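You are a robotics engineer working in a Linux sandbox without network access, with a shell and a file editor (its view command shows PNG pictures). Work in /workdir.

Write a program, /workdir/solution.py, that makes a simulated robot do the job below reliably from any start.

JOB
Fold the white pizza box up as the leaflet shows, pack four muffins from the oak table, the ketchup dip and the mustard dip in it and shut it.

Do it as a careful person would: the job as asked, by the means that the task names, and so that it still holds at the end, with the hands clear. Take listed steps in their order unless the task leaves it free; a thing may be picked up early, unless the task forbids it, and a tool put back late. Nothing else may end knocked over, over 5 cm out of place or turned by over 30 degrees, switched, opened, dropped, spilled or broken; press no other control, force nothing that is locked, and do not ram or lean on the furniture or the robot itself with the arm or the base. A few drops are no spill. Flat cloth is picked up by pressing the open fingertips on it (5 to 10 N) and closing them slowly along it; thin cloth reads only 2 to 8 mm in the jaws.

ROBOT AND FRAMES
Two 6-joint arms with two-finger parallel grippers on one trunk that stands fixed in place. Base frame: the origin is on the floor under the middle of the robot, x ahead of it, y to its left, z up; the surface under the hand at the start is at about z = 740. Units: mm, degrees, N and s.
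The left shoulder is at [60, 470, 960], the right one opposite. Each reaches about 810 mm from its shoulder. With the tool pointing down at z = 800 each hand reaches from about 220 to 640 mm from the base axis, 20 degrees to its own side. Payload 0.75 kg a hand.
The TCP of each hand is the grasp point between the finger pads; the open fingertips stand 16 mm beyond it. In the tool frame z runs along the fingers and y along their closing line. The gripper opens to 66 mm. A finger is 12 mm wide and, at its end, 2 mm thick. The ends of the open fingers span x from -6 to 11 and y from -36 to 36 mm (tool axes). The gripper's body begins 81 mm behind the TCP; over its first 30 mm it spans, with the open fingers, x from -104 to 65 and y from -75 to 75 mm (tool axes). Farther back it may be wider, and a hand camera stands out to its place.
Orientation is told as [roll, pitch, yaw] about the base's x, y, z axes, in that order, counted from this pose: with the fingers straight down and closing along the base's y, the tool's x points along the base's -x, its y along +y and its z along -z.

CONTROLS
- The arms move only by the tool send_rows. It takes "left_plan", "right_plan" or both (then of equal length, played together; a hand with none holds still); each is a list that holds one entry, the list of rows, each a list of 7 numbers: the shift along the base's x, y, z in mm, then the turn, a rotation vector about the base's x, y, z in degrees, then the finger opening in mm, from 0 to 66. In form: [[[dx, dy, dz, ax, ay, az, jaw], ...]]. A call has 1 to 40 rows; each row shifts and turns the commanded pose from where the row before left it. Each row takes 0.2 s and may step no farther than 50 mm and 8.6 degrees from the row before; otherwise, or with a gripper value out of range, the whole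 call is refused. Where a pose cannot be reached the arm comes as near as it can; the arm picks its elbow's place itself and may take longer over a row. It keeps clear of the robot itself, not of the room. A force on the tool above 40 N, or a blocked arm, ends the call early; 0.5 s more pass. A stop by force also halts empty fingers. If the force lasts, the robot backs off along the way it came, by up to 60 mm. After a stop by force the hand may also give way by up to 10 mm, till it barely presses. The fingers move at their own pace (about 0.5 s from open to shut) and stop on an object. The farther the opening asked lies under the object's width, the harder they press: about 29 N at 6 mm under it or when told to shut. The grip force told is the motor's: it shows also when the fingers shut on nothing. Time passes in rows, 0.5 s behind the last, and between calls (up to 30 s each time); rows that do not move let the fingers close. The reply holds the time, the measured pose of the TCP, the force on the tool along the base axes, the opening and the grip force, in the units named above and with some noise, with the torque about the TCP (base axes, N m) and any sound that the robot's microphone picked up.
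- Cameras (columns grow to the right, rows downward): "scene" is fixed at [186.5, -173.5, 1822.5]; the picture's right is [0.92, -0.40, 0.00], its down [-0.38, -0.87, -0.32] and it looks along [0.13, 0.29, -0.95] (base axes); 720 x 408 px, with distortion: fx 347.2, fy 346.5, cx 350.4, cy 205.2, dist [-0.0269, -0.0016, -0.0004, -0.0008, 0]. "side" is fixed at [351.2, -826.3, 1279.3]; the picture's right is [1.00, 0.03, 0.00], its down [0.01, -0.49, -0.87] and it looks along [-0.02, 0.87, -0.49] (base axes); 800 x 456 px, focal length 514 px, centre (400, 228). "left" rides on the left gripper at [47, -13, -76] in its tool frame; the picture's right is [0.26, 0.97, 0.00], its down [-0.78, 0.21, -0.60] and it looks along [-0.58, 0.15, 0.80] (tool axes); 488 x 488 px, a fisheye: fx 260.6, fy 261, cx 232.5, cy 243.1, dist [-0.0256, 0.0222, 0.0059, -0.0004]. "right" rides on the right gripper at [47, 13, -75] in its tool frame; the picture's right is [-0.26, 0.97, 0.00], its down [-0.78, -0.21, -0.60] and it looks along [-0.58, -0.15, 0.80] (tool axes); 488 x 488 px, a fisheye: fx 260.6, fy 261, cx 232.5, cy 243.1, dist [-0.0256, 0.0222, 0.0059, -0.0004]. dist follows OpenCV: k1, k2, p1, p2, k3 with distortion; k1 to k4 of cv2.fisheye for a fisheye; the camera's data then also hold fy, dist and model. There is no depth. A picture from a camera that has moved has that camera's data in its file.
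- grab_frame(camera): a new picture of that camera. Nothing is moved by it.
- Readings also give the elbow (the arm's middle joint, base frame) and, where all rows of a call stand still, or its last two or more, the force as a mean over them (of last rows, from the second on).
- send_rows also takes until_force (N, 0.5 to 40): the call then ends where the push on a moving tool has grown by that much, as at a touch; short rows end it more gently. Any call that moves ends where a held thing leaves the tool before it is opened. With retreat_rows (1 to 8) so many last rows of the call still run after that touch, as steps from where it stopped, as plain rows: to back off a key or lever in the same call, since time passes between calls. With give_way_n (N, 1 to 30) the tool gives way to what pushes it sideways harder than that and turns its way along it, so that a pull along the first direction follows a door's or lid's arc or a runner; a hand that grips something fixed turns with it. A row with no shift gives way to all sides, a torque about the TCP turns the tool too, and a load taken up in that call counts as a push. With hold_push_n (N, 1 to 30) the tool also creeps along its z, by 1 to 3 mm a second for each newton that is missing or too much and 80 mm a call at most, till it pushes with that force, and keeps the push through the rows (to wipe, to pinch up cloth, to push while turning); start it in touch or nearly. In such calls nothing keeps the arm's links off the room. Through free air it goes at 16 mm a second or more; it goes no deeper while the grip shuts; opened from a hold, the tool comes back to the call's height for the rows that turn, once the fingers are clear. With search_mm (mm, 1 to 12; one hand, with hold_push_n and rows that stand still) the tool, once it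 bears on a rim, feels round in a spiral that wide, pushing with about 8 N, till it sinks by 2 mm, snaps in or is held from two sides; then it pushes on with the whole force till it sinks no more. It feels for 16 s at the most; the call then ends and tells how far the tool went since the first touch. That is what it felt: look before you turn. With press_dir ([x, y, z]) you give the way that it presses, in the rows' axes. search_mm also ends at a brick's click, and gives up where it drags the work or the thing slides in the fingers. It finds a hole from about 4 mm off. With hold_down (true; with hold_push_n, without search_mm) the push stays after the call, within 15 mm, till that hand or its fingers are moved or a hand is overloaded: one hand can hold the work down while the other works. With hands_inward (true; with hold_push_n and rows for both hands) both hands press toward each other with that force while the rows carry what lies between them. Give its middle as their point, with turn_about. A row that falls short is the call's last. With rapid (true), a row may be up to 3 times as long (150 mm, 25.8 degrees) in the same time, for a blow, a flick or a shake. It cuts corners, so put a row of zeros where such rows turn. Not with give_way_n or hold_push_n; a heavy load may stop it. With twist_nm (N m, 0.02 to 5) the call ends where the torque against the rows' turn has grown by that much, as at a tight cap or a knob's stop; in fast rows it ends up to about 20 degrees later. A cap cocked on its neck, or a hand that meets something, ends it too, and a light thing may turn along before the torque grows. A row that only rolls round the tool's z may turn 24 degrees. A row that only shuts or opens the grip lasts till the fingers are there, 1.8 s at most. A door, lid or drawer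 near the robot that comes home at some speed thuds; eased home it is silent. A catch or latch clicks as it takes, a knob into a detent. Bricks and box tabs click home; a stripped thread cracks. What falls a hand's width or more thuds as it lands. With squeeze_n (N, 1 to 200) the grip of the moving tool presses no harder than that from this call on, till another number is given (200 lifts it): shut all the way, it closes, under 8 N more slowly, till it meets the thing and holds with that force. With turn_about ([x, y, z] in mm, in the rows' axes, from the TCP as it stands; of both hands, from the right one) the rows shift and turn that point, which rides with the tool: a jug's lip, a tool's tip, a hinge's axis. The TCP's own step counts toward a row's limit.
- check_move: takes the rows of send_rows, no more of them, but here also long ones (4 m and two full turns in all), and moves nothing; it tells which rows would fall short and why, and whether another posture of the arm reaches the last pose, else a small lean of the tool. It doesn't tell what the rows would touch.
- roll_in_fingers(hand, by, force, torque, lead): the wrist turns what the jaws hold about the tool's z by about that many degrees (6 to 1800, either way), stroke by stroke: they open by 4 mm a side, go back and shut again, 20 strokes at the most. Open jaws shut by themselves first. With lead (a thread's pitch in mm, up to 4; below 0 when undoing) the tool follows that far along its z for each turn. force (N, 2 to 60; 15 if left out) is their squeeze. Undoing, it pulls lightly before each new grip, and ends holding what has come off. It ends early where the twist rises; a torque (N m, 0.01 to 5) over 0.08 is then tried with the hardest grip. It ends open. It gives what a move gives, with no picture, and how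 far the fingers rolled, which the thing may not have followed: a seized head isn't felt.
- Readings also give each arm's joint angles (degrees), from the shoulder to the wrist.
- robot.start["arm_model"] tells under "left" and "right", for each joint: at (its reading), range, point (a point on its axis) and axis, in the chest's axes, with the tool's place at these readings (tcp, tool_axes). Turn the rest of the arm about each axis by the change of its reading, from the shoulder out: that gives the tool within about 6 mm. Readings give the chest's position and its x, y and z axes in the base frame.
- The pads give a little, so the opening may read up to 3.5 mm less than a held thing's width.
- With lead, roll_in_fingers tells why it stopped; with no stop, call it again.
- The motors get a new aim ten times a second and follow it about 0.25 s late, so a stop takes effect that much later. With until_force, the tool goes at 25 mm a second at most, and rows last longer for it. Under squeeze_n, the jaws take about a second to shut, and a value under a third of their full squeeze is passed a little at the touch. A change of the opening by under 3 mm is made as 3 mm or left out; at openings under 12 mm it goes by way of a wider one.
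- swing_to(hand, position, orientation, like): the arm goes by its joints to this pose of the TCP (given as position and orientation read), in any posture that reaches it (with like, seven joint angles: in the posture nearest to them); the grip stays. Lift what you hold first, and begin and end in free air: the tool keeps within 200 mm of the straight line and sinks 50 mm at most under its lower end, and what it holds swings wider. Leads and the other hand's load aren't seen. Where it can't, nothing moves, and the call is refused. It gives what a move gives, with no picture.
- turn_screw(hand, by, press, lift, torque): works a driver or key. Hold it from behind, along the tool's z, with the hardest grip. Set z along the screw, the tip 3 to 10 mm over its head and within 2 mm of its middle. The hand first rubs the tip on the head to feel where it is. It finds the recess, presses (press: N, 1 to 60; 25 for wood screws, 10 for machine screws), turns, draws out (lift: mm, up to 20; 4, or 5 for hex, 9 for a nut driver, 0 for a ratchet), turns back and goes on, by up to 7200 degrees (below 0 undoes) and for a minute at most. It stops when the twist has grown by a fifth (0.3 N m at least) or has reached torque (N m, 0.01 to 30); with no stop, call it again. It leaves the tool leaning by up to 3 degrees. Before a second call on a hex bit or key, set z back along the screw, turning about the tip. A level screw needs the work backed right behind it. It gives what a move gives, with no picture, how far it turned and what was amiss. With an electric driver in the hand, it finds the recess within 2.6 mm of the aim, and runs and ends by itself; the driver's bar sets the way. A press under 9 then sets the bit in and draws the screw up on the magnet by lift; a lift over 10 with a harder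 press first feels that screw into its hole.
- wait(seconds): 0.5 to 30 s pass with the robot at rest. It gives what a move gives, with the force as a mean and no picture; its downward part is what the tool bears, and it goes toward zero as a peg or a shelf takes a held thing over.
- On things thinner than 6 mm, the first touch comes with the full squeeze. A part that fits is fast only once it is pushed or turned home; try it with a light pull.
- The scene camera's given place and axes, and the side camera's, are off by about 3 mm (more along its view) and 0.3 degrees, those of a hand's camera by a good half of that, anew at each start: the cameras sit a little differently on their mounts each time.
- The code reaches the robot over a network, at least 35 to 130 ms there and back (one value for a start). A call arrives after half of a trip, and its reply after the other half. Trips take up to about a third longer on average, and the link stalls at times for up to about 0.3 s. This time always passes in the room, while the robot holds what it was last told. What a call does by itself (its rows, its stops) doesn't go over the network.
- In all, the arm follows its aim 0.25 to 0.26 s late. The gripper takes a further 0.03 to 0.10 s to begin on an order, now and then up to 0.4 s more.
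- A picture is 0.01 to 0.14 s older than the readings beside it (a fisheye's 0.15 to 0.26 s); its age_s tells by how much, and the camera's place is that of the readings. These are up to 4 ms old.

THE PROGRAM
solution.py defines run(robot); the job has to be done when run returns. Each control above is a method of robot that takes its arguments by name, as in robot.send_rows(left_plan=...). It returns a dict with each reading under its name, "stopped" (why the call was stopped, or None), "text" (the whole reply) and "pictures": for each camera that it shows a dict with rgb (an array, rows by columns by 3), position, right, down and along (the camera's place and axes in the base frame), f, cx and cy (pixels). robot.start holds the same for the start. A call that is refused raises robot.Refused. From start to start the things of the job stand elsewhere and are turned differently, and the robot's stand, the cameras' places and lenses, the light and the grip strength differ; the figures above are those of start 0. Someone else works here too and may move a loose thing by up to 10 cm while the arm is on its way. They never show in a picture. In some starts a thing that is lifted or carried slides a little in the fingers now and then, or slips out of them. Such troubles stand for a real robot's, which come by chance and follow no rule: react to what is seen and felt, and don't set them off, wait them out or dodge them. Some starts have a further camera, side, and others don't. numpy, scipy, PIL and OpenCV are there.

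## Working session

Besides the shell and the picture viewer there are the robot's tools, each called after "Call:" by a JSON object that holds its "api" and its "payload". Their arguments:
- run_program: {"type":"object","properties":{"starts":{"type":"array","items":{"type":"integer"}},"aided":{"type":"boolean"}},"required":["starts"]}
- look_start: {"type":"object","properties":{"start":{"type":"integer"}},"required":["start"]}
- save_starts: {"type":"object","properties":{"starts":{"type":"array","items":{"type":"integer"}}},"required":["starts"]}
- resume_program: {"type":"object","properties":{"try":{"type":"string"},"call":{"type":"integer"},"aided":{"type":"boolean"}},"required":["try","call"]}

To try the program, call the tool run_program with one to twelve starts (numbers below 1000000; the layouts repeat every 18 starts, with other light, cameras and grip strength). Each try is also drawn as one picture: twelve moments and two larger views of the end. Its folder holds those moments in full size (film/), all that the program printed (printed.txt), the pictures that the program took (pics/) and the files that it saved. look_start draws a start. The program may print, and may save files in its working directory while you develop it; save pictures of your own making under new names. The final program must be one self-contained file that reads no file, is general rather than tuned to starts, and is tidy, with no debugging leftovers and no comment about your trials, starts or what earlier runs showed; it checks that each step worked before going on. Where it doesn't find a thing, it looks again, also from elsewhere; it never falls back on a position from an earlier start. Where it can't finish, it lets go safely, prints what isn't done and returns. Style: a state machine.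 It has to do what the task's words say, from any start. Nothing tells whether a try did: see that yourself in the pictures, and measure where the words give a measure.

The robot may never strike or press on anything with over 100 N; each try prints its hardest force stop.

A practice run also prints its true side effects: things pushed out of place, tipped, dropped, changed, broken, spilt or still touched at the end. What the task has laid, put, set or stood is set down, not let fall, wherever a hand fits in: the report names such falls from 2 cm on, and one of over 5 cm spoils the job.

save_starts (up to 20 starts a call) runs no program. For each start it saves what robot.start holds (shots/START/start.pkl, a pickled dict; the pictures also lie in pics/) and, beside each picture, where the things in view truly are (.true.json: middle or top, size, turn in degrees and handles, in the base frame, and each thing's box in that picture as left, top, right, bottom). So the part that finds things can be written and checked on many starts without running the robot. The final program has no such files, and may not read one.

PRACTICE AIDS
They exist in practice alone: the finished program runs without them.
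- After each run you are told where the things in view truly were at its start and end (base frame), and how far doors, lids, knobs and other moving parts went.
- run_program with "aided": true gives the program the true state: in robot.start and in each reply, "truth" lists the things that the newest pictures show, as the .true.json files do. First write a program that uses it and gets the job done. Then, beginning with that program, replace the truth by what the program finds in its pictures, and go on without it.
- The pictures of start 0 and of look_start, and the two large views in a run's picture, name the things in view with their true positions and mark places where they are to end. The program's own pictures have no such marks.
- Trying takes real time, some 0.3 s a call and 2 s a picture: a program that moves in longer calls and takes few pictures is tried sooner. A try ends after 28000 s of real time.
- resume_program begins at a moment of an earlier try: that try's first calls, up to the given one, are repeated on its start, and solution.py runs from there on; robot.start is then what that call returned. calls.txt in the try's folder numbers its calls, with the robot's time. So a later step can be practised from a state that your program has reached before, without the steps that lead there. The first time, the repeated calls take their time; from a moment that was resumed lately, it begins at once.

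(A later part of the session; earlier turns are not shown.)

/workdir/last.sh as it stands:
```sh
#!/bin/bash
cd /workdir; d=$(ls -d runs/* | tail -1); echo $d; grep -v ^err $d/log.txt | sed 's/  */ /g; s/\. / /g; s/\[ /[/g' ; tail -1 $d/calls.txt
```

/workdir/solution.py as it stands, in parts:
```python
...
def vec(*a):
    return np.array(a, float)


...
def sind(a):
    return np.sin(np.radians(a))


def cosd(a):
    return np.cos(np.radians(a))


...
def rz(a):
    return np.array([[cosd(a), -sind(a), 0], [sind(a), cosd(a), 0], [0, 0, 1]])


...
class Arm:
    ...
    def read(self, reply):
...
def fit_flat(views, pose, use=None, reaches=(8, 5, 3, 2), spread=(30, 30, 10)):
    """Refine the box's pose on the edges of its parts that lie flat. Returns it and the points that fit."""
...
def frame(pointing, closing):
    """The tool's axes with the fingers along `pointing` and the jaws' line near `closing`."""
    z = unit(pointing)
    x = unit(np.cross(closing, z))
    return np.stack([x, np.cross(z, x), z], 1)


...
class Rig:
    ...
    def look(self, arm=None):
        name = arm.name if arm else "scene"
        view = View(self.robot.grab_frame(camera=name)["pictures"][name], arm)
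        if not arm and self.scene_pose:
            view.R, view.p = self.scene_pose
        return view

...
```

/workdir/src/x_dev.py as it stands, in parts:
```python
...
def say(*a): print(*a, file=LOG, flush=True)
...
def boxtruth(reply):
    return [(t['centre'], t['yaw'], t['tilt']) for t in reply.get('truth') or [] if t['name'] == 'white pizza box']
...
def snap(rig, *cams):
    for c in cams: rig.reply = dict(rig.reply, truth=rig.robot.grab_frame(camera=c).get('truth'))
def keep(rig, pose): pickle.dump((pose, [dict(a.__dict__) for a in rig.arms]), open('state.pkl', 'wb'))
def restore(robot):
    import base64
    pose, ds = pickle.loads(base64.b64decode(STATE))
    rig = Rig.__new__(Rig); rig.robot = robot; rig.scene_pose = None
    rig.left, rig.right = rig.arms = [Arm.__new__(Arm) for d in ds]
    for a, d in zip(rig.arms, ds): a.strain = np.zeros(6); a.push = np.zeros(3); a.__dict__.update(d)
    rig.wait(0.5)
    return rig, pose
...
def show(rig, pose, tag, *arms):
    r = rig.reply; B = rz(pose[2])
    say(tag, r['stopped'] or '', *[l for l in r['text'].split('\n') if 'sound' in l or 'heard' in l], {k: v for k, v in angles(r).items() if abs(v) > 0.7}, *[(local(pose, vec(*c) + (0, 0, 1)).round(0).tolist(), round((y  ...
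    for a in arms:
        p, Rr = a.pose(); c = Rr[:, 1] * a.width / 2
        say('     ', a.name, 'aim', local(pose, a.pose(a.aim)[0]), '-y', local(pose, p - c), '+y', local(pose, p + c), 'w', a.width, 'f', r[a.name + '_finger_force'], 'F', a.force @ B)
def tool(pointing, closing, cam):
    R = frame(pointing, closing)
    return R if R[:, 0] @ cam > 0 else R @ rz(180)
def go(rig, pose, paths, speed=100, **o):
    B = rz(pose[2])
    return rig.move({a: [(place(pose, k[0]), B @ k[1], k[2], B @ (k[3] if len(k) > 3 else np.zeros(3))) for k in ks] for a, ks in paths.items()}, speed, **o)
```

Call:
{"api": "resume_program", "payload": {"try": "022_start4", "call": 38, "aided": true}}

```text
start 4: the program ran to its end; ended at 112 s after 18 calls; force stops 0; side effects: none; picture: runs/025_start4/film.png
truly, at the start (base frame, mm): white pizza box middle [400.0, 115.0, 741.0], turned 175.0 degrees; muffin middle [606.0, 378.0, 756.0], turned 129.0 degrees; white pizza box inside top [400.0, 113.0, 743.0], turned 175.0 degrees; muffin middle [495.0, 370.0, 756.0], turned 60.0 degrees; muffin middle [330.0, 407.0, 756.0], turned -29.0 degrees; muffin middle [416.0, 418.0, 756.0], turned 14.0 degrees; ketchup dip middle [380.0, -469.0, 755.0], turned 65.0 degrees; mustard dip middle [643.0, -231.0, 755.0], turned -150.0 degrees; white pizza box inner wall middle [417.0, 303.0, 741.0], turned to -0.0 degrees (shut 90.0, open 0.0); white pizza box wall top middle [414.0, 271.0, 741.0], turned to -0.0 degrees (shut 90.0, open 0.0); white pizza box front wall middle [411.0, 240.0, 741.0], turned to -0.0 degrees (shut 90.0, open 0.0); white pizza box right front ear middle [291.0, 247.0, 741.0], turned to -0.0 degrees (shut 90.0, open 0.0); white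 pizza box right back ear middle [270.0, 3.0, 741.0], turned to 0.0 degrees (shut 90.0, open 0.0); white pizza box right lid wing middle [270.0, -124.0, 741.0], turned to 0.0 degrees (shut 90.0, open 0.0); white pizza box left front ear middle [530.0, 227.0, 741.0], turned to -0.0 degrees (shut 90.0, open 0.0); white pizza box back wall middle [389.0, -10.0, 741.0], turned to -0.0 degrees (shut 90.0, open 0.0)
truly, at the end (base frame, mm): white pizza box middle [393.0, 37.0, 741.0], turned 180.0 degrees; muffin middle [606.0, 378.0, 756.0], turned 129.0 degrees; white pizza box inside top [393.0, 35.0, 743.0], turned 180.0 degrees; muffin middle [495.0, 370.0, 756.0], turned 60.0 degrees; muffin middle [330.0, 407.0, 756.0], turned -29.0 degrees; muffin middle [416.0, 418.0, 756.0], turned 14.0 degrees; ketchup dip middle [380.0, -469.0, 755.0], turned 65.0 degrees; mustard dip middle [643.0, -231.0, 755.0], turned -150.0 degrees; white pizza box left front ear middle [497.0, 160.0, 767.0], turned to 0.1 degrees (shut 90.0, open 0.0); white pizza box left side middle [497.0, 37.0, 767.0], turned to 63.5 degrees (shut 90.0, open 0.0); white pizza box right side middle [272.0, 37.0, 742.0], turned to 0.1 degrees (shut 90.0, open 0.0); white pizza box front wall middle [393.0, 162.0, 742.0], turned to 0.0 degrees (shut 90.0, open 0.0); white pizza box right front ear middle [273.0, 160.0, 742.0], turned to 0.1 degrees (shut 90.0, open 0.0); white pizza box wall top middle [393.0, 194.0, 742.0], turned to 0.6 degrees (shut 90.0, open 0.0); white pizza box back wall middle [392.0, -88.0, 742.0], turned to 0.0 degrees (shut 90.0, open 0.0); white pizza box right back ear middle [272.0, -85.0, 742.0], turned to 0.1 degrees (shut 90.0, open 0.0)
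truly, parts that move: white pizza box inner wall turns from 90 (shut) to 0 (open) degrees: -0 at the start, -0 to -0 on the way, -0 at the end; white pizza box wall top turns from 90 (shut) to 0 (open) degrees: -0 at the start, -0 to 0.6 on the way, 0.6 at the end; white pizza box front wall turns from 90 (shut) to 0 (open) degrees: -0 at the start, -0 to -0 on the way, 0 at the end; white pizza box right front ear turns from 90 (shut) to 0 (open) degrees: -0 at the start, -0 to 0.1 on the way, 0.1 at the end; white pizza box right back ear turns from 90 (shut) to 0 (open) degrees: 0 at the start, 0 to 0.1 on the way, 0.1 at the end; white pizza box right lid wing turns from 90 (shut) to 0 (open) degrees: 0 at the start, 0 to 0.3 on the way, 0.3 at the end; white pizza box left front ear turns from 90 (shut) to 0 (open) degrees: -0 at the start, -0 to 0.1 on the way, 0.1 at the end; white pizza box back wall turns from 90 (shut) to 0 (open) degrees: -0 at the start, -0 to 0.1 on the way, 0 at the end
```

```bash
cd /workdir && ./last.sh
```

```text
runs/025_start4
hold {} ([-2.0, 1.0, -1.0], 0, 0)
 right aim [-45 20 3.7] -y [-22.9 18.2 2.1] +y [-71.5 17.9 2 ] w 48.6 f 0.0 F [4.3 7.7 26.9]
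in {} ([-2.0, 1.0, -1.0], 0, 0)
 left aim [124.1 40 2.7] -y [97 41.2 4.7] +y [147.8 40.7 0.5] w 50.9 f 5.8 F [20 -4.6 -2.4]
top {'left side': 25.2} ([-5.0, 2.0, -1.0], 1, 0)
 left aim [116.4 40 31.3] -y [89.4 44.4 29 ] +y [140.1 43.9 24.6] w 50.9 f 6.6 F [25.6 -8.2 -3.9]
free {'left side': 6.1} ([-5.0, 2.0, -1.0], 1, 0)
 left aim [132.1 40 29.3] -y [109.1 40.7 31.4] +y [157.9 40.6 27.2] w 49.0 f 0.1 F [-15.4 7.5 1.8]
arc 30 {'left side': 23.2} ([-5.0, 2.0, -1.0], 1, 0)
 left aim [110.1 75 25.6] -y [80 75.4 29.4] +y [140.3 75 19.1] w 61.2 f 3.3 F [19.9 -9.5 -7.4]
arc 60 {'left side': 53.8} ([-5.0, 2.0, -1.0], 1, 0)
 left aim [90.3 75 46.5] -y [62 74.9 53 ] +y [122.3 74.8 42.7] w 61.2 f 2.9 F [16.6 -6.6 -4.5]
arc 90 {'left side': 84.5} ([-5.0, 2.0, -1.0], 1, 0)
 left aim [62 75 54.2] -y [33.8 76.5 61.2] +y [94.2 76.5 51.1] w 61.2 f 1.9 F [14.5 -5.4 -4.3]
over {'left side': 125.9} ([-5.0, 2.0, -1.0], 1, 0)
 left aim [41.2 75 34.2] -y [31.9 75 45.7] +y [61.1 75.1 41 ] w 29.6 f 0.9 F [10.3 -3.5 0.9]
free {'left side': 63.5} ([-5.0, 2.0, -1.0], 1, 0)
 left aim [97.4 75 97 ] -y [74.6 74.7 102.1] +y [123.7 74.8 93.7] w 49.8 f 0.0 F [-0.4 -1.1 -5 ]
56 111.9 s send_rows
```

```bash
cd /workdir
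cat > src/d_fold.py <<'E'


# ----------------------------------------------------------------- folding

UP = vec(0, 0, 1)
TOUCH = 1.0                                    # the pads touch this far ahead of the fingertips


def tool(pointing, closing, camera):
    """The tool's axes as `frame` gives them, with the hand's camera on the side toward `camera`."""
    R = frame(pointing, closing)
    return R if R[:, 0] @ camera > 0 else R @ rz(180)


class Crease:
    """A level crease as one hand works it: a point on it, the way out to the panel's free edge and how far that is,
    and the way along it toward which the hand leans."""

    def __init__(self, point, out, depth, side, lean):
        self.point, self.out, self.depth, self.side, self.lean = vec(*point, 0), vec(*out, 0), depth, vec(*side, 0), lean

    def pad(self, r, z, tilt, jaw, inward=0.0, upward=0.0):
        """The pose with the low corner of the outer finger's pad r out from the crease and z above the card."""
        out, up = self.out * cosd(tilt) - UP * sind(tilt), UP * cosd(tilt) + self.out * sind(tilt)
        R = tool(-up * cosd(self.lean) - self.side * sind(self.lean), out, self.side)
        p = self.point + r * self.out + (z + TOUCH) * UP - out * jaw / 2 + up * 5.5 * sind(self.lean)
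        return p, R, jaw, upward * UP - inward * self.out

    def at(self, angle, tilt, jaw, force):
        """The pose in which that pad holds the panel up at this angle."""
        slope = max(angle, 90 - tilt)
        r = self.depth * cosd(angle) + 1.5 * sind(angle) - 11 * cosd(slope)
        z = self.depth * sind(angle) - 1.5 * cosd(angle) - 11 * sind(slope) - 1.5
        return self.pad(r, max(z, -1.5), tilt, jaw, force * sind(slope), force * cosd(slope))
E
python3 - <<'E'
s=open('/workdir/src/x_dev.py').read()
a=s.index('def tool('); b=s.index('def go(')
open('/workdir/src/x_dev.py','w').write(s[:a]+s[b:])
E
cat > src/y_exp.py <<'E'
class X:
    def __init__(s, robot):
        s.rig, s.pose = restore(robot); s.L, s.R = s.rig.arms; s.up = {}
    def G(s, arm, keys, speed=100, tag=None, **o):
        r = go(s.rig, s.pose, {arm: keys}, speed, **o)
        if tag or r: show(s.rig, s.pose, tag, arm)
    def truth(s):
        for c, y, t in boxtruth(s.rig.reply): s.pose = vec(c[0] + 2.4, c[1] - 0.7, y % 360 - 180)
    def refit(s, *arms, use=None):
        if not s.rig.robot.__class__.__name__ == 'Mock':
            s.pose, n = fit_flat([s.rig.look(a) for a in arms], s.pose, use); say('fit', s.pose, n, boxtruth(s.rig.reply))
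    def hold(s, arm, x, y, lean=27, f=25, jaw=50, high=90):
        T = tool(vec(0, arm.sign * sind(lean), -cosd(lean)), (1, 0, 0), (0, -arm.sign, 0)); z = 1.2 + 5.5 * sind(lean)
        s.G(arm, [((x, y, high), T, jaw), ((x, y, z + 6), T, jaw)], 150); s.G(arm, [((x, y, z), T, jaw), ((x, y, z), T, jaw, (0, 0, -f))], 20)
        s.up[arm] = [((x, y, z), T, jaw), ((x, y, high), T, jaw)]
    def release(s, arm, to=None):
        s.G(arm, s.up[arm] + ([(to, *s.up[arm][0][1:])] if to else []), 120)
    def lift(s, arm, c, strut=10, top=35):
        d = c.depth
        s.G(arm, [c.pad(d + 7, 85, 5, 50), c.pad(d + 7, 4, 5, 50)], 150)
        s.G(arm, [c.pad(d + 7, -3, 5, 50), c.pad(d + 7, -3, 5, 50, 0, -4), c.pad(d, -3, 5, 50, 3, -3), c.pad(d, -3, 5, 50, strut, -2)], 15)
        s.G(arm, [c.pad(d * cosd(a), d * sind(a) - 3, 5, 50, strut * cosd(a) + 2 * sind(a), 2 * cosd(a) - strut * sind(a)) for a in range(5, top + 1, 5)], 30, 'lifted')
        s.G(arm, [c.pad(d + 8, d * sind(top) - 6, 5, 50)], 30)
    def over(s, arm, c, top, tilt, force=3):
        s.G(arm, [c.pad(c.depth + 8, -1, tilt, 60)], 60)
        s.G(arm, [c.at(a, tilt, np.interp(a, (80, 100), (60, 30)), force) for a in range(10, top + 1, 5)], 50, 'over')
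        s.G(arm, [c.at(a, tilt, 30, 0) for a in range(top, 90, -10)] + [c.pad(22, 50, tilt, 50), c.pad(30, 90, tilt, 50)], 80, 'free')
    def ear(s, arm, sx, sy, top, side=70, lean=12):
        T = tool(vec(0, -sy * sind(lean), -cosd(lean)), (1, 0, 0), (0, sy, 0))
        def peg(x, y, z, jaw): return ((sx * (x + jaw / 2), sy * y, z), T, jaw)
        h = 91.5 + 50 * cosd(side)
        keys = [peg(h + 24, 133, 95, 10), peg(h + 24, 133, 33, 10)]
        s.G(arm, keys, 120)
        def arc(e): return peg(h - 8 * sind(e) - 42 * sind(e) + 10 * max(cosd(e), 0), 93.3 + 42 * cosd(e) + 8 * sind(e), 33, np.interp(e, (20, 70), (10, 66)))
        s.G(arm, [arc(e) for e in (0, 15, 30, 45)], 50, 'ear 45'); s.G(arm, [arc(e) for e in (60, 75, 90)], 50, 'ear 90')
        gap = 60 * sind(top) + 3; y = 93.3 + 50 * cosd(top)
        s.G(arm, [peg(48, 65, 33, 66)], 50, 'ear in')
        if top > 125: s.G(arm, [peg(100 - gap, y, 33, gap)], 40, 'ear pinch')
        s.G(arm, [peg(52, 68, 33, 66), peg(52, 90, 40, 66), peg(52, 100, 100, 66)], 80, 'free')
E
cat > mk.sh <<'E'
#!/bin/bash
# mk.sh exp.py [state.pkl]
cd /workdir; cat src/[a-w]_*.py src/[xy]_*.py $1 > solution.py
[ -n "$2" ] && echo "STATE = '$(base64 -w0 $2)'" >> solution.py
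python3 -m py_compile solution.py
E
cat > exp.py <<'E'
def run(robot):
    x = X(robot); L, R = x.L, x.R
    x.G(L, [((125, 150, 110), tool((0, -.4, -1), (1, 0, 0), (0, 1, 0)), 50)])
    x.hold(R, -45, 20)
    x.lift(L, Crease((91.5, 40), (1, 0), 57.3, (0, 1), 27)); x.truth()
    x.over(L, Crease((91.5, 75), (1, 0), 57.3, (0, 1), 30), 140, 10)
    x.release(R, (-125, -40, 90)); x.truth()
    x.hold(L, 35, 20, high=100)
    x.lift(R, Crease((-91.5, 0), (-1, 0), 57.3, (0, -1), 27)); x.truth()
    x.over(R, Crease((-91.5, -40), (-1, 0), 57.3, (0, -1), 30), 140, 10)
    x.release(L); x.truth(); x.hold(L, 0, 130, f=12)
    snap(x.rig, 'side'); keep(x.rig, x.pose)
E
./mk.sh exp.py runs/022_start4/state.pkl; python3 mock.py
```

```text
call 9 line [536, 655, 660, 681] {'hands': np.float64(24.9)}
call 10 line [536, 655, 660, 682] {'hands': np.float64(25.0)}
call 18 line [536, 655, 660, 680] {'j5': (7, 40)}
call 19 line [536, 655, 660, 681] {'j5': (8, 40)}
ok 24 calls 56 s
```

```bash
cd /workdir && sed -i 's/Crease((-91.5, -40), (-1, 0), 57.3, (0, -1), 30)/Crease((-91.5, -70), (-1, 0), 57.3, (0, -1), 15)/; s/Crease((-91.5, 0), (-1, 0), 57.3, (0, -1), 27)/Crease((-91.5, 0), (-1, 0), 57.3, (0, -1), 20)/' exp.py && ./mk.sh exp.py runs/022_start4/state.pkl; python3 mock.py
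```

```text
call 9 line [536, 655, 660, 681] {'hands': np.float64(24.9)}
call 10 line [536, 655, 660, 682] {'hands': np.float64(25.0)}
ok 24 calls 57 s
```

Call:
{"api": "resume_program", "payload": {"try": "022_start4", "call": 38, "aided": true}}

```text
start 4: the program ran to its end; ended at 142 s after 25 calls; force stops 0; side effects: sale box front is still touched; picture: runs/026_start4/film.png
truly, at the start (base frame, mm): white pizza box middle [400.0, 115.0, 741.0], turned 175.0 degrees; muffin middle [606.0, 378.0, 756.0], turned 129.0 degrees; white pizza box inside top [400.0, 113.0, 743.0], turned 175.0 degrees; muffin middle [495.0, 370.0, 756.0], turned 60.0 degrees; muffin middle [330.0, 407.0, 756.0], turned -29.0 degrees; muffin middle [416.0, 418.0, 756.0], turned 14.0 degrees; ketchup dip middle [380.0, -469.0, 755.0], turned 65.0 degrees; mustard dip middle [643.0, -231.0, 755.0], turned -150.0 degrees; white pizza box inner wall middle [417.0, 303.0, 741.0], turned to -0.0 degrees (shut 90.0, open 0.0); white pizza box wall top middle [414.0, 271.0, 741.0], turned to -0.0 degrees (shut 90.0, open 0.0); white pizza box front wall middle [411.0, 240.0, 741.0], turned to -0.0 degrees (shut 90.0, open 0.0); white pizza box right front ear middle [291.0, 247.0, 741.0], turned to -0.0 degrees (shut 90.0, open 0.0); white pizza box right back ear middle [270.0, 3.0, 741.0], turned to 0.0 degrees (shut 90.0, open 0.0); white pizza box right lid wing middle [270.0, -124.0, 741.0], turned to 0.0 degrees (shut 90.0, open 0.0); white pizza box left front ear middle [530.0, 227.0, 741.0], turned to -0.0 degrees (shut 90.0, open 0.0); white pizza box back wall middle [389.0, -10.0, 741.0], turned to -0.0 degrees (shut 90.0, open 0.0)
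truly, at the end (base frame, mm): white pizza box middle [394.0, 36.0, 741.0], turned 179.0 degrees; muffin middle [606.0, 378.0, 756.0], turned 129.0 degrees; white pizza box inside top [394.0, 34.0, 743.0], turned 179.0 degrees; muffin middle [495.0, 370.0, 756.0], turned 60.0 degrees; muffin middle [330.0, 407.0, 756.0], turned -29.0 degrees; muffin middle [416.0, 418.0, 756.0], turned 14.0 degrees; ketchup dip middle [380.0, -469.0, 755.0], turned 65.0 degrees; mustard dip middle [643.0, -231.0, 755.0], turned -150.0 degrees; white pizza box front wall middle [395.0, 161.0, 741.0], turned to -0.1 degrees (shut 90.0, open 0.0); white pizza box wall top middle [396.0, 193.0, 741.0], turned to 0.6 degrees (shut 90.0, open 0.0); white pizza box inner wall middle [396.0, 224.0, 742.0], turned to -0.0 degrees (shut 90.0, open 0.0); white pizza box left front ear middle [498.0, 157.0, 768.0], turned to -0.1 degrees (shut 90.0, open 0.0); white pizza box right front ear middle [275.0, 159.0, 742.0], turned to 0.1 degrees (shut 90.0, open 0.0); white pizza box right back ear middle [273.0, -86.0, 742.0], turned to 0.1 degrees (shut 90.0, open 0.0); white pizza box right side middle [274.0, 37.0, 742.0], turned to 0.0 degrees (shut 90.0, open 0.0); white pizza box back wall middle [393.0, -90.0, 742.0], turned to 0.0 degrees (shut 90.0, open 0.0)
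truly, parts that move: white pizza box inner wall turns from 90 (shut) to 0 (open) degrees: -0 at the start, -0 to -0 on the way, -0 at the end; white pizza box wall top turns from 90 (shut) to 0 (open) degrees: -0 at the start, -0 to 0.6 on the way, 0.6 at the end; white pizza box front wall turns from 90 (shut) to 0 (open) degrees: -0 at the start, -0.1 to -0 on the way, -0.1 at the end; white pizza box right front ear turns from 90 (shut) to 0 (open) degrees: -0 at the start, -0 to 0.1 on the way, 0.1 at the end; white pizza box right back ear turns from 90 (shut) to 0 (open) degrees: 0 at the start, 0 to 0.1 on the way, 0.1 at the end; white pizza box right lid wing turns from 90 (shut) to 0 (open) degrees: 0 at the start, 0 to 0.3 on the way, 0.3 at the end; white pizza box left front ear turns from 90 (shut) to 0 (open) degrees: -0 at the start, -0.1 to 0.1 on the way, -0.1 at the end; white pizza box back wall turns from 90 (shut) to 0 (open) degrees: -0 at the start, -0 to 0.1 on the way, 0 at the end
```

```bash
cd /workdir && ./last.sh
```

```text
runs/026_start4
lifted {'left side': 33.5} ([-4.0, 2.0, -1.0], 0, 0)
 left aim [113.8 40 35.5] -y [86.6 42.6 35.9] +y [137.4 42.1 31.8] w 50.9 f 5.9 F [23.9 -7.3 -2.5]
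over {'left side': 134.1} ([-3.0, 1.0, -1.0], 1, 0)
 left aim [42.7 75 35.7] -y [28.4 74.4 41.9] +y [58.4 74.1 37 ] w 30.4 f 1.0 F [11.6 -5.7 -0.8]
free {'left side': 67.6} ([-3.0, 1.0, -1.0], 1, 0)
 left aim [97.4 75 98 ] -y [74.6 75.2 104.2] +y [124.4 75.3 95.7] w 50.5 f 0.0 F [0.2 0.1 -5.6]
lifted {'left side': 67.5} ([-1.0, -0.0, -1.0], -1, 0)
 right aim [-113.7 0 34.9] -y [-71.1 -10.3 34.2] +y [-119.9 -9.4 29.3] w 49.0 f 0.0 F [-0.7 -2 -6 ]
over {'left side': 67.5} ([-2.0, 2.0, -1.0], 0, 0)
 right aim [-42.5 -70 34.4] -y [-25.3 -73.8 33.8] +y [-54.8 -73.8 28.6] w 30.0 f 0.1 F [-6.6 -7.5 2.5]
free {'left side': 67.5} ([-2.0, 2.0, -1.0], 0, 0)
 right aim [-97.1 -70 96.7] -y [-72.3 -71 101.5] +y [-121.7 -71 92.6] w 50.2 f 0.0 F [0.7 -0.5 -5.5]
63 142.1 s grab_frame
```

```bash
cd /workdir && cat > exp.py <<'E'
def run(robot):
    x = X(robot); L, R = x.L, x.R
    x.G(R, [((-125, -100, 110), tool((0, .4, -1), (1, 0, 0), (0, -1, 0)), 50)])
    x.hold(L, 35, 20, high=100)
    arm = R; s = x; strut = 10
    for lean, y in ((20, 0), (27, 0), (10, 0)):
        c = Crease((-91.5, y), (-1, 0), 57.3, (0, -1), lean); d = c.depth
        s.G(arm, [c.pad(d + 7, 45, 5, 50), c.pad(d + 7, 4, 5, 50)], 150)
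        s.G(arm, [c.pad(d + 7, -3, 5, 50), c.pad(d + 7, -3, 5, 50, 0, -4)], 15, 'down')
        s.G(arm, [c.pad(d, -3, 5, 50, 3, -3)], 15, 'touch')
        s.G(arm, [c.pad(d, -3, 5, 50, strut, -2)], 15, 'in')
        for a in (3, 6):
            s.G(arm, [c.pad(d * cosd(a), d * sind(a) - 3, 5, 50, strut * cosd(a) + 2 * sind(a), 2 * cosd(a) - strut * sind(a))], 30, 'lifted')
        s.G(arm, [c.pad(d + 8, 5, 5, 50)], 30)
E
./mk.sh exp.py runs/022_start4/state.pkl; python3 mock.py
```

```text
call 19 line [536, 655, 660] {'hands': np.float64(24.4)}
call 20 line [536, 655, 660] {'hands': np.float64(18.0)}
call 21 line [536, 655, 660] {'hands': np.float64(18.0)}
call 22 line [536, 655, 660] {'hands': np.float64(18.5)}
call 23 line [536, 655, 660] {'hands': np.float64(19.3)}
call 24 line [536, 655, 660] {'hands': np.float64(21.8)}
ok 25 calls 30 s
```

Call:
{"api": "resume_program", "payload": {"try": "022_start4", "call": 38, "aided": true}}

```text
start 4: the program ran to its end; ended at 112 s after 25 calls; force stops 0; side effects: sale box is still touched; picture: runs/027_start4/film.png
truly, at the start (base frame, mm): white pizza box middle [400.0, 115.0, 741.0], turned 175.0 degrees; muffin middle [606.0, 378.0, 756.0], turned 129.0 degrees; white pizza box inside top [400.0, 113.0, 743.0], turned 175.0 degrees; muffin middle [495.0, 370.0, 756.0], turned 60.0 degrees; muffin middle [330.0, 407.0, 756.0], turned -29.0 degrees; muffin middle [416.0, 418.0, 756.0], turned 14.0 degrees; ketchup dip middle [380.0, -469.0, 755.0], turned 65.0 degrees; mustard dip middle [643.0, -231.0, 755.0], turned -150.0 degrees; white pizza box inner wall middle [417.0, 303.0, 741.0], turned to -0.0 degrees (shut 90.0, open 0.0); white pizza box wall top middle [414.0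, 271.0, 741.0], turned to -0.0 degrees (shut 90.0, open 0.0); white pizza box front wall middle [411.0, 240.0, 741.0], turned to -0.0 degrees (shut 90.0, open 0.0); white pizza box right front ear middle [291.0, 247.0, 741.0], turned to -0.0 degrees (shut 90.0, open 0.0); white pizza box right back ear middle [270.0, 3.0, 741.0], turned to 0.0 degrees (shut 90.0, open 0.0); white pizza box right lid wing middle [270.0, -124.0, 741.0], turned to 0.0 degrees (shut 90.0, open 0.0); white pizza box left front ear middle [530.0, 227.0, 741.0], turned to -0.0 degrees (shut 90.0, open 0.0); white pizza box back wall middle [389.0, -10.0, 741.0], turned to -0.0 degrees (shut 90.0, open 0.0)
truly, at the end (base frame, mm): white pizza box middle [396.0, 36.0, 741.0], turned 179.0 degrees; muffin middle [606.0, 378.0, 756.0], turned 129.0 degrees; white pizza box inside top [396.0, 35.0, 743.0], turned 179.0 degrees; muffin middle [495.0, 370.0, 756.0], turned 60.0 degrees; muffin middle [330.0, 407.0, 756.0], turned -29.0 degrees; muffin middle [416.0, 418.0, 756.0], turned 14.0 degrees; ketchup dip middle [380.0, -469.0, 755.0], turned 65.0 degrees; mustard dip middle [643.0, -231.0, 755.0], turned -150.0 degrees; white pizza box right side middle [276.0, 39.0, 742.0], turned to 0.8 degrees (shut 90.0, open 0.0); white pizza box left side middle [516.0, 34.0, 741.0], turned to 0.0 degrees (shut 90.0, open 0.0); white pizza box front wall middle [399.0, 161.0, 742.0], turned to 0.0 degrees (shut 90.0, open 0.0); white pizza box right back ear middle [274.0, -84.0, 742.0], turned to 0.0 degrees (shut 90.0, open 0.0); white pizza box right front ear middle [279.0, 161.0, 742.0], turned to 0.1 degrees (shut 90.0, open 0.0); white pizza box left front ear middle [519.0, 156.0, 742.0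], turned to 0.1 degrees (shut 90.0, open 0.0); white pizza box wall top middle [399.0, 193.0, 742.0], turned to 0.6 degrees (shut 90.0, open 0.0); white pizza box back wall middle [394.0, -89.0, 741.0], turned to 0.0 degrees (shut 90.0, open 0.0)
truly, parts that move: white pizza box inner wall turns from 90 (shut) to 0 (open) degrees: -0 at the start, -0 to -0 on the way, -0 at the end; white pizza box wall top turns from 90 (shut) to 0 (open) degrees: -0 at the start, -0 to 0.6 on the way, 0.6 at the end; white pizza box front wall turns from 90 (shut) to 0 (open) degrees: -0 at the start, -0 to -0 on the way, 0 at the end; white pizza box right front ear turns from 90 (shut) to 0 (open) degrees: -0 at the start, -0 to 0.1 on the way, 0.1 at the end; white pizza box right back ear turns from 90 (shut) to 0 (open) degrees: 0 at the start, 0 to 0 on the way, 0 at the end; white pizza box right lid wing turns from 90 (shut) to 0 (open) degrees: 0 at the start, 0 to 0.3 on the way, 0.3 at the end; white pizza box left front ear turns from 90 (shut) to 0 (open) degrees: -0 at the start, -0 to 0.1 on the way, 0.1 at the end; white pizza box back wall turns from 90 (shut) to 0 (open) degrees: -0 at the start, -0 to -0 on the way, 0 at the end
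```

```bash
cd /workdir && ./last.sh
```

```text
runs/027_start4
down {} ([-2.0, 0.0, -1.0], 0, 0)
 right aim [-131.1 0 2.1] -y [-110.3 -5.1 3 ] +y [-159.5 -5.6 -1 ] w 49.4 f 0.9 F [-4.1 -9.7 13.2]
touch {} ([-2.0, 0.0, -1.0], 0, 0)
 right aim [-124.1 0 2.1] -y [-101.2 -2.6 3.3] +y [-150.9 -2.8 -0.8] w 49.8 f 1.9 F [-8.2 -10 7.4]
in {} ([-2.0, 0.0, -1.0], 0, 0)
 right aim [-124.1 0 2.1] -y [-97.2 -2.3 3.7] +y [-147.5 -2.5 -0.7] w 50.5 f 5.3 F [-12.3 -3.6 1 ]
lifted {} ([-1.0, 0.0, -1.0], 0, 0)
 right aim [-124 -0 5.1] -y [-96.8 -2.5 4 ] +y [-147.5 -2.6 -0.4] w 50.9 f 5.1 F [-13.4 -3.2 -6.9]
lifted {'right side': 2.5} ([-1.0, 0.0, -1.0], 0, 0)
 right aim [-123.7 0 8 ] -y [-96.8 -2.7 5.9] +y [-147.5 -2.7 1.5] w 50.9 f 6.3 F [-12.6 -2.8 -7.6]
down {} ([-1.0, 0.0, -1.0], 0, 0)
 right aim [-131.1 0 2.7] -y [-106.5 -4.8 3.3] +y [-155.4 -4.9 -0.5] w 49.0 f 1.0 F [0.8 -4.2 15.1]
touch {} ([-1.0, 0.0, -1.0], 0, 0)
 right aim [-124.1 0 2.7] -y [-100.8 -2.9 3.5] +y [-150.4 -3.1 -0.4] w 49.8 f 1.8 F [-9.8 -10.8 8.2]
in {} ([-1.0, 0.0, -1.0], 0, 0)
 right aim [-124.1 0 2.7] -y [-97 -3 4.2] +y [-147.3 -3 -0.1] w 50.5 f 6.1 F [-14.5 -8.9 0.1]
lifted {'right side': 0.8} ([-1.0, 0.0, -1.0], 0, 0)
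 right aim [-124 0 5.7] -y [-96.5 -3.1 4.5] +y [-147.2 -2.8 0.2] w 50.9 f 6.3 F [-13.2 -3.5 -7.2]
lifted {'right side': 2.8} ([-1.0, 1.0, -1.0], 0, 0)
 right aim [-123.8 0 8.7] -y [-96.1 -2.8 6.5] +y [-146.8 -2.6 2 ] w 50.9 f 6.7 F [-10.5 1 -8 ]
down {'right side': 0.8} ([-1.0, 1.0, -1.0], 0, 0)
 right aim [-131 0 1.1] -y [-107.9 -5.6 2.5] +y [-156.7 -5.9 -1.7] w 49.0 f 0.2 F [-5.6 -13.8 12.5]
touch {'right side': 0.8} ([-1.0, 1.0, -1.0], 0, 0)
 right aim [-124 -0 1.1] -y [-99.8 -2.9 2.8] +y [-149.1 -3.2 -1.5] w 49.4 f 1.6 F [-9.3 -13.6 8.2]
in {'right side': 0.8} ([-1.0, 1.0, -1.0], 0, 0)
 right aim [-124 -0 1.1] -y [-96.7 -2.8 3.1] +y [-147 -3.2 -1.4] w 50.5 f 5.3 F [-12.6 -5.6 0 ]
lifted {'right side': 2.5} ([-1.0, 1.0, -1.0], 0, 0)
 right aim [-123.9 -0 4.1] -y [-96 -2.4 4.7] +y [-146.7 -2.6 0.3] w 50.9 f 6.3 F [-12.8 -7.6 -5.3]
lifted {'right side': 3.6} ([-1.0, 1.0, -1.0], 0, 0)
 right aim [-123.7 0 7.1] -y [-95.9 -2.5 5.7] +y [-146.6 -2.7 1.3] w 50.9 f 6.2 F [-9.9 2.4 -7.8]
63 112.2 s send_rows
```

```bash
cd /workdir && sed -n '50,58p' runs/026_start4/calls.txt; cat > exp.py <<'E'
def run(robot):
    x = X(robot); show(x.rig, vec(396.4, 35.3, -1), 'now', x.L, x.R); snap(x.rig, 'right', 'side')
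E
./mk.sh exp.py runs/022_start4/state.pkl
```

```text
50 110.9 s send_rows
51 113.1 s send_rows
52 115.8 s send_rows
53 117.6 s send_rows
54 120.1 s send_rows
55 122.1 s send_rows
56 123.5 s send_rows
57 126.0 s send_rows
58 132.7 s send_rows
```

Call:
{"api": "resume_program", "payload": {"try": "026_start4", "call": 54, "aided": true}}

```text
start 4: the program ran to its end; ended at 121 s after 3 calls; force stops 0; side effects: sale box is still touched; sale box right side is still touched; picture: runs/028_start4/film.png
truly, at the start (base frame, mm): white pizza box middle [400.0, 115.0, 741.0], turned 175.0 degrees; muffin middle [606.0, 378.0, 756.0], turned 129.0 degrees; white pizza box inside top [400.0, 113.0, 743.0], turned 175.0 degrees; muffin middle [495.0, 370.0, 756.0], turned 60.0 degrees; muffin middle [330.0, 407.0, 756.0], turned -29.0 degrees; muffin middle [416.0, 418.0, 756.0], turned 14.0 degrees; ketchup dip middle [380.0, -469.0, 755.0], turned 65.0 degrees; mustard dip middle [643.0, -231.0, 755.0], turned -150.0 degrees; white pizza box inner wall middle [417.0, 303.0, 741.0], turned to -0.0 degrees (shut 90.0, open 0.0); white pizza box wall top middle [414.0, 271.0, 741.0], turned to -0.0 degrees (shut 90.0, open 0.0); white pizza box front wall middle [411.0, 240.0, 741.0], turned to -0.0 degrees (shut 90.0, open 0.0); white pizza box right front ear middle [291.0, 247.0, 741.0], turned to -0.0 degrees (shut 90.0, open 0.0); white pizza box right back ear middle [270.0, 3.0, 741.0], turned to 0.0 degrees (shut 90.0, open 0.0); white pizza box right lid wing middle [270.0, -124.0, 741.0], turned to 0.0 degrees (shut 90.0, open 0.0); white pizza box left front ear middle [530.0, 227.0, 741.0], turned to -0.0 degrees (shut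 90.0, open 0.0); white pizza box back wall middle [389.0, -10.0, 741.0], turned to -0.0 degrees (shut 90.0, open 0.0)
truly, at the end (base frame, mm): white pizza box middle [394.0, 35.0, 741.0], turned 179.0 degrees; muffin middle [606.0, 378.0, 756.0], turned 129.0 degrees; white pizza box inside top [394.0, 34.0, 743.0], turned 179.0 degrees; muffin middle [495.0, 370.0, 756.0], turned 60.0 degrees; muffin middle [330.0, 407.0, 756.0], turned -29.0 degrees; muffin middle [416.0, 418.0, 756.0], turned 14.0 degrees; ketchup dip middle [380.0, -469.0, 755.0], turned 65.0 degrees; mustard dip middle [643.0, -231.0, 755.0], turned -150.0 degrees; white pizza box right side middle [274.0, 37.0, 742.0], turned to 0.1 degrees (shut 90.0, open 0.0); white pizza box left side middle [497.0, 34.0, 768.0], turned to 67.5 degrees (shut 90.0, open 0.0); white pizza box front wall middle [396.0, 161.0, 742.0], turned to 0.0 degrees (shut 90.0, open 0.0); white pizza box right back ear middle [273.0, -86.0, 742.0], turned to 0.1 degrees (shut 90.0, open 0.0); white pizza box left front ear middle [498.0, 157.0, 768.0], turned to -0.1 degrees (shut 90.0, open 0.0); white pizza box right front ear middle [276.0, 159.0, 742.0], turned to 0.1 degrees (shut 90.0, open 0.0); white pizza box wall top middle [396.0, 193.0, 742.0], turned to 0.6 degrees (shut 90.0, open 0.0); white pizza box back wall middle [393.0, -90.0, 741.0], turned to 0.0 degrees (shut 90.0, open 0.0)
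truly, parts that move: white pizza box inner wall turns from 90 (shut) to 0 (open) degrees: -0 at the start, -0 to -0 on the way, -0 at the end; white pizza box wall top turns from 90 (shut) to 0 (open) degrees: -0 at the start, -0 to 0.6 on the way, 0.6 at the end; white pizza box front wall turns from 90 (shut) to 0 (open) degrees: -0 at the start, -0 to -0 on the way, 0 at the end; white pizza box right front ear turns from 90 (shut) to 0 (open) degrees: -0 at the start, -0 to 0.1 on the way, 0.1 at the end; white pizza box right back ear turns from 90 (shut) to 0 (open) degrees: 0 at the start, 0 to 0.1 on the way, 0.1 at the end; white pizza box right lid wing turns from 90 (shut) to 0 (open) degrees: 0 at the start, 0 to 0.3 on the way, 0.3 at the end; white pizza box left front ear turns from 90 (shut) to 0 (open) degrees: -0 at the start, -0.1 to 0.1 on the way, -0.1 at the end; white pizza box back wall turns from 90 (shut) to 0 (open) degrees: -0 at the start, -0 to 0.1 on the way, 0 at the end
```

```bash
cd /workdir && ./last.sh
```

```text
runs/028_start4
now {'left side': 67.5} ([-2.0, -0.0, -1.0], 0, 0)
 left aim [-8.3 109.6 110 ] -y [6 21.5 2.4] +y [56.2 22.1 2.6] w 50.2 f 0.0 F [6.3 -5.5 26.8]
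 right aim [-2.6 -215.4 110 ] -y [-96.6 -4.4 3.6] +y [-147.3 -5.4 -0.8] w 50.9 f 6.0 F [-11.4 -4.1 1.5]
57 121.4 s grab_frame
```

```bash
cd /workdir && python3 - <<'E'
s=open('src/y_exp.py').read()
a=s.index('    def lift('); b=s.index('    def over(')
s=s[:a]+'''    def lift(s, arm, c, squeeze=6, top=35, log=False, high=85):
        d = c.depth; F = 2 * squeeze
        def shut(a, inward, upward):
            p, R, _, push = c.pad(d * cosd(a), d * sind(a) - 3, 7, 50, inward, upward); return p, R, 0, push
        s.G(arm, [c.pad(d + 8, high, 7, 66), c.pad(d + 8, 4, 7, 66)], 150)
        s.G(arm, [c.pad(d + 8, -3, 7, 66), c.pad(d + 8, -3, 7, 66, 0, -4)], 15, log and 'down')
        s.G(arm, [shut(0, 2, -3), shut(0, 2, -3), shut(0, 6, -3), shut(0, 6, -3), shut(0, 10, -2), shut(0, F, -2), shut(0, F, -2)], 15, 'in', squeeze_n=squeeze)
        s.G(arm, [shut(a, F, 2 - F * sind(a) / cosd(a)) for a in (2, 4, 7, *range(10, top + 1, 5))], 30, 'lifted')
        s.G(arm, [c.pad(d + 8, d * sind(top) - 8, 7, 66)], 40, log and 'free', squeeze_n=200)
'''+s[b:]
open('src/y_exp.py','w').write(s)
E
cat > exp.py <<'E'
def run(robot):
    x = X(robot); L, R = x.L, x.R
    x.G(L, [((125, 150, 110), tool((0, -.4, -1), (1, 0, 0), (0, 1, 0)), 50)])
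    x.hold(R, -45, 20)
    x.lift(L, Crease((91.5, 40), (1, 0), 57.3, (0, 1), 27), log=True); x.truth()
    x.over(L, Crease((91.5, 75), (1, 0), 57.3, (0, 1), 30), 145, 10)
    x.release(R, (-125, -40, 90)); x.truth()
    x.hold(L, 35, 20, high=100)
    x.lift(R, Crease((-91.5, 0), (-1, 0), 57.3, (0, -1), 20), log=True); x.truth()
    x.over(R, Crease((-91.5, -70), (-1, 0), 57.3, (0, -1), 15), 140, 10)
    x.release(L); x.truth(); x.hold(L, 0, 130, f=12)
    snap(x.rig, 'side'); keep(x.rig, x.pose)
E
./mk.sh exp.py runs/022_start4/state.pkl; python3 mock.py
```

```text
call 10 line [536, 655, 660, 684] {'hands': np.float64(24.9)}
call 11 line [536, 655, 660, 685] {'hands': np.float64(24.9)}
ok 26 calls 60 s
```

Call:
{"api": "resume_program", "payload": {"try": "022_start4", "call": 38, "aided": true}}

```text
start 4: the program ran to its end; ended at 145 s after 27 calls; force stops 0; side effects: sale box front is still touched; picture: runs/029_start4/film.png
truly, at the start (base frame, mm): white pizza box middle [400.0, 115.0, 741.0], turned 175.0 degrees; muffin middle [606.0, 378.0, 756.0], turned 129.0 degrees; white pizza box inside top [400.0, 113.0, 743.0], turned 175.0 degrees; muffin middle [495.0, 370.0, 756.0], turned 60.0 degrees; muffin middle [330.0, 407.0, 756.0], turned -29.0 degrees; muffin middle [416.0, 418.0, 756.0], turned 14.0 degrees; ketchup dip middle [380.0, -469.0, 755.0], turned 65.0 degrees; mustard dip middle [643.0, -231.0, 755.0], turned -150.0 degrees; white pizza box inner wall middle [417.0, 303.0, 741.0], turned to -0.0 degrees (shut 90.0, open 0.0); white pizza box wall top middle [414.0, 271.0, 741.0], turned to -0.0 degrees (shut 90.0, open 0.0); white pizza box front wall middle [411.0, 240.0, 741.0], turned to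 -0.0 degrees (shut 90.0, open 0.0); white pizza box right front ear middle [291.0, 247.0, 741.0], turned to -0.0 degrees (shut 90.0, open 0.0); white pizza box right back ear middle [270.0, 3.0, 741.0], turned to 0.0 degrees (shut 90.0, open 0.0); white pizza box right lid wing middle [270.0, -124.0, 741.0], turned to 0.0 degrees (shut 90.0, open 0.0); white pizza box left front ear middle [530.0, 227.0, 741.0], turned to -0.0 degrees (shut 90.0, open 0.0); white pizza box back wall middle [389.0, -10.0, 741.0], turned to -0.0 degrees (shut 90.0, open 0.0)
truly, at the end (base frame, mm): white pizza box middle [393.0, 36.0, 742.0], turned 180.0 degrees; muffin middle [606.0, 378.0, 756.0], turned 129.0 degrees; white pizza box inside top [393.0, 35.0, 743.0], turned 180.0 degrees; muffin middle [495.0, 370.0, 756.0], turned 60.0 degrees; muffin middle [330.0, 407.0, 756.0], turned -29.0 degrees; muffin middle [416.0, 418.0, 756.0], turned 14.0 degrees; ketchup dip middle [380.0, -469.0, 755.0], turned 65.0 degrees; mustard dip middle [643.0, -231.0, 755.0], turned -150.0 degrees; white pizza box front wall middle [393.0, 162.0, 741.0], turned to -0.1 degrees (shut 90.0, open 0.0); white pizza box wall top middle [394.0, 194.0, 741.0], turned to 0.6 degrees (shut 90.0, open 0.0); white pizza box inner wall middle [394.0, 225.0, 742.0], turned to -0.0 degrees (shut 90.0, open 0.0); white pizza box left front ear middle [495.0, 158.0, 768.0], turned to -1.1 degrees (shut 90.0, open 0.0); white pizza box right front ear middle [273.0, 160.0, 742.0], turned to 0.1 degrees (shut 90.0, open 0.0); white pizza box right back ear middle [272.0, -86.0, 742.0], turned to 0.1 degrees (shut 90.0, open 0.0); white pizza box right side middle [273.0, 37.0, 742.0], turned to 0.0 degrees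 (shut 90.0, open 0.0); white pizza box back wall middle [392.0, -89.0, 742.0], turned to -0.0 degrees (shut 90.0, open 0.0)
truly, parts that move: white pizza box inner wall turns from 90 (shut) to 0 (open) degrees: -0 at the start, -0 to -0 on the way, -0 at the end; white pizza box wall top turns from 90 (shut) to 0 (open) degrees: -0 at the start, -0 to 0.6 on the way, 0.6 at the end; white pizza box front wall turns from 90 (shut) to 0 (open) degrees: -0 at the start, -0.1 to -0 on the way, -0.1 at the end; white pizza box right front ear turns from 90 (shut) to 0 (open) degrees: -0 at the start, -0 to 0.1 on the way, 0.1 at the end; white pizza box right back ear turns from 90 (shut) to 0 (open) degrees: 0 at the start, 0 to 0.1 on the way, 0.1 at the end; white pizza box right lid wing turns from 90 (shut) to 0 (open) degrees: 0 at the start, 0 to 0.3 on the way, 0.3 at the end; white pizza box left front ear turns from 90 (shut) to 0 (open) degrees: -0 at the start, -2.1 to 0.1 on the way, -1.1 at the end; white pizza box back wall turns from 90 (shut) to 0 (open) degrees: -0 at the start, -0 to 0.1 on the way, -0 at the end
```

```bash
cd /workdir && ./last.sh
```

```text
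runs/029_start4
down {} ([-2.0, 1.0, -1.0], 0, 0)
 left aim [124.4 40 4.5] -y [91.7 40.9 8.1] +y [156.7 40.6 0.2] w 65.4 f 0.0 F [9.7 -3 11.9]
in {} ([-2.0, 1.0, -1.0], 0, 0)
 left aim [124.3 40 3.5] -y [96.8 41.2 6.8] +y [150 40.7 0.4] w 53.6 f 4.1 F [22 -2.7 10.3]
lifted {'left side': 29.1} ([-5.0, 2.0, -1.0], 1, 0)
 left aim [113.9 40 36.4] -y [85.6 43.4 34.6] +y [139.2 42.9 28 ] w 54.0 f 5.6 F [25.5 -7.4 -1.7]
free {'left side': 10.0} ([-5.0, 2.0, -1.0], 1, 0)
 left aim [124.4 40 32.4] -y [92 41.9 35.8] +y [157.7 41.6 27.9] w 66.1 f 0.1 F [-14.9 7.2 1.2]
over {'left front ear': -2.1, 'left side': 135.9} ([-2.0, 1.0, -1.0], 0, 0)
 left aim [40.1 75 32.6] -y [27.8 75.3 41.7] +y [58.2 75.3 36.8] w 30.8 f 1.3 F [12 -3.8 1.2]
free {'left front ear': -1.1, 'left side': 69.7} ([-2.0, 1.0, -1.0], 0, 0)
 left aim [97.4 75 98 ] -y [72.9 75.6 104 ] +y [122 75.8 95.7] w 49.8 f 0.1 F [0.1 -0.9 -5.1]
down {'left side': 69.7, 'left front ear': -1.1} ([-2.0, 1.0, -1.0], 0, 0)
 right aim [-124.3 0 3.9] -y [-95.1 -4 1.8] +y [-160.8 -4.3 -5.8] w 66.1 f 0.5 F [-0.7 -1.7 4.1]
in {'left side': 69.7, 'left front ear': -1.1} ([-2.0, 1.0, -1.0], 0, 0)
 right aim [-124.2 0 2.9] -y [-96.2 -3.6 1.8] +y [-158.1 -4.5 -5.7] w 62.3 f 6.9 F [-19.8 -11.1 -3.5]
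lifted {'left side': 69.7, 'left front ear': -1.1} ([-2.0, 2.0, -1.0], 0, 0)
 right aim [-113.9 0 35.8] -y [-65.7 -12.3 35.3] +y [-116.6 -11.2 28.5] w 51.3 f 0.1 F [-0.5 -2 -4.4]
free {'left side': 69.7, 'left front ear': -1.1} ([-2.0, 2.0, -1.0], 0, 0)
 right aim [-124.3 0 31.8] -y [-92.1 -1.1 36.3] +y [-157.8 -1.1 28.2] w 66.1 f 0.1 F [5.6 10.6 -3.6]
over {'left side': 69.7, 'left front ear': -1.1, 'left back ear': -1.1} ([-3.0, 1.0, -1.0], 0, 0)
 right aim [-42.5 -70 34.4] -y [-26.2 -74 33.3] +y [-55.8 -74 28.2] w 30.0 f 0.0 F [-7 -7.3 2.9]
free {'left side': 69.7, 'left front ear': -1.1, 'left back ear': -1.1} ([-3.0, 1.0, -1.0], 0, 0)
 right aim [-97.1 -70 96.7] -y [-71.1 -71.3 100.8] +y [-120.5 -71.3 92.1] w 50.2 f 0.1 F [-0.3 -1.2 -6.1]
65 145.4 s grab_frame
```

```bash
cd /workdir
python3 - <<'E'
s=open('src/y_exp.py').read()
a=s.index('    def lift('); b=s.index('    def over(')
s=s[:a]+'''    def lift(s, arm, c, F=13, top=35, log=False, high=85, gap=7):
        d = c.depth
        s.G(arm, [c.pad(d + gap, high, 5, 50), c.pad(d + gap, 4, 5, 50)], 150)
        s.G(arm, [c.pad(d + gap, -3, 5, 50), c.pad(d + gap, -3, 5, 50, 0, -4)], 15, log and 'down')
        s.G(arm, [c.pad(d, -3, 5, 50, 3, -3), c.pad(d, -3, 5, 50, F, -2)], 15, log and 'in')
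        s.G(arm, [c.pad(d * cosd(a), d * sind(a) - 3, 5, 50, f * cosd(a) + 2 * sind(a), 2 * cosd(a) - f * sind(a)) for a in (1, 2, 4, 6, 8, 10, 12, 15, 18, 21, *range(25, top + 1, 5)) for f in [np.interp(a, (10, 35), (F, F - 3))]], 30, 'lifted')
        s.G(arm, [c.pad(d + 8, d * sind(top) - 8, 5, 50)], 40, log and 'free')
'''+s[b:]
open('src/y_exp.py','w').write(s)
E
cat > exp.py <<'E'
def run(robot):
    x = X(robot); L, R = x.L, x.R
    x.G(L, [((125, 150, 110), tool((0, -.4, -1), (1, 0, 0), (0, 1, 0)), 50)])
    x.hold(R, -45, 20)
    x.lift(L, Crease((91.5, 40), (1, 0), 57.3, (0, 1), 27)); x.truth()
    x.over(L, Crease((91.5, 75), (1, 0), 57.3, (0, 1), 30), 145, 10)
    x.release(R, (-125, -40, 90)); x.truth()
    x.hold(L, 35, 20, high=100)
    x.lift(R, Crease((-91.5, 0), (-1, 0), 57.3, (0, -1), 20), log=True, gap=3); x.truth()
    x.over(R, Crease((-91.5, -70), (-1, 0), 57.3, (0, -1), 15), 140, 10)
    x.release(L); x.truth(); x.hold(L, 0, 130, f=12)
    snap(x.rig, 'side'); keep(x.rig, x.pose)
E
./mk.sh exp.py runs/022_start4/state.pkl; python3 mock.py
```

```text
call 10 line [536, 655, 660, 682] {'hands': np.float64(24.9)}
call 11 line [536, 655, 660, 683] {'hands': np.float64(24.9)}
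ok 26 calls 60 s
```

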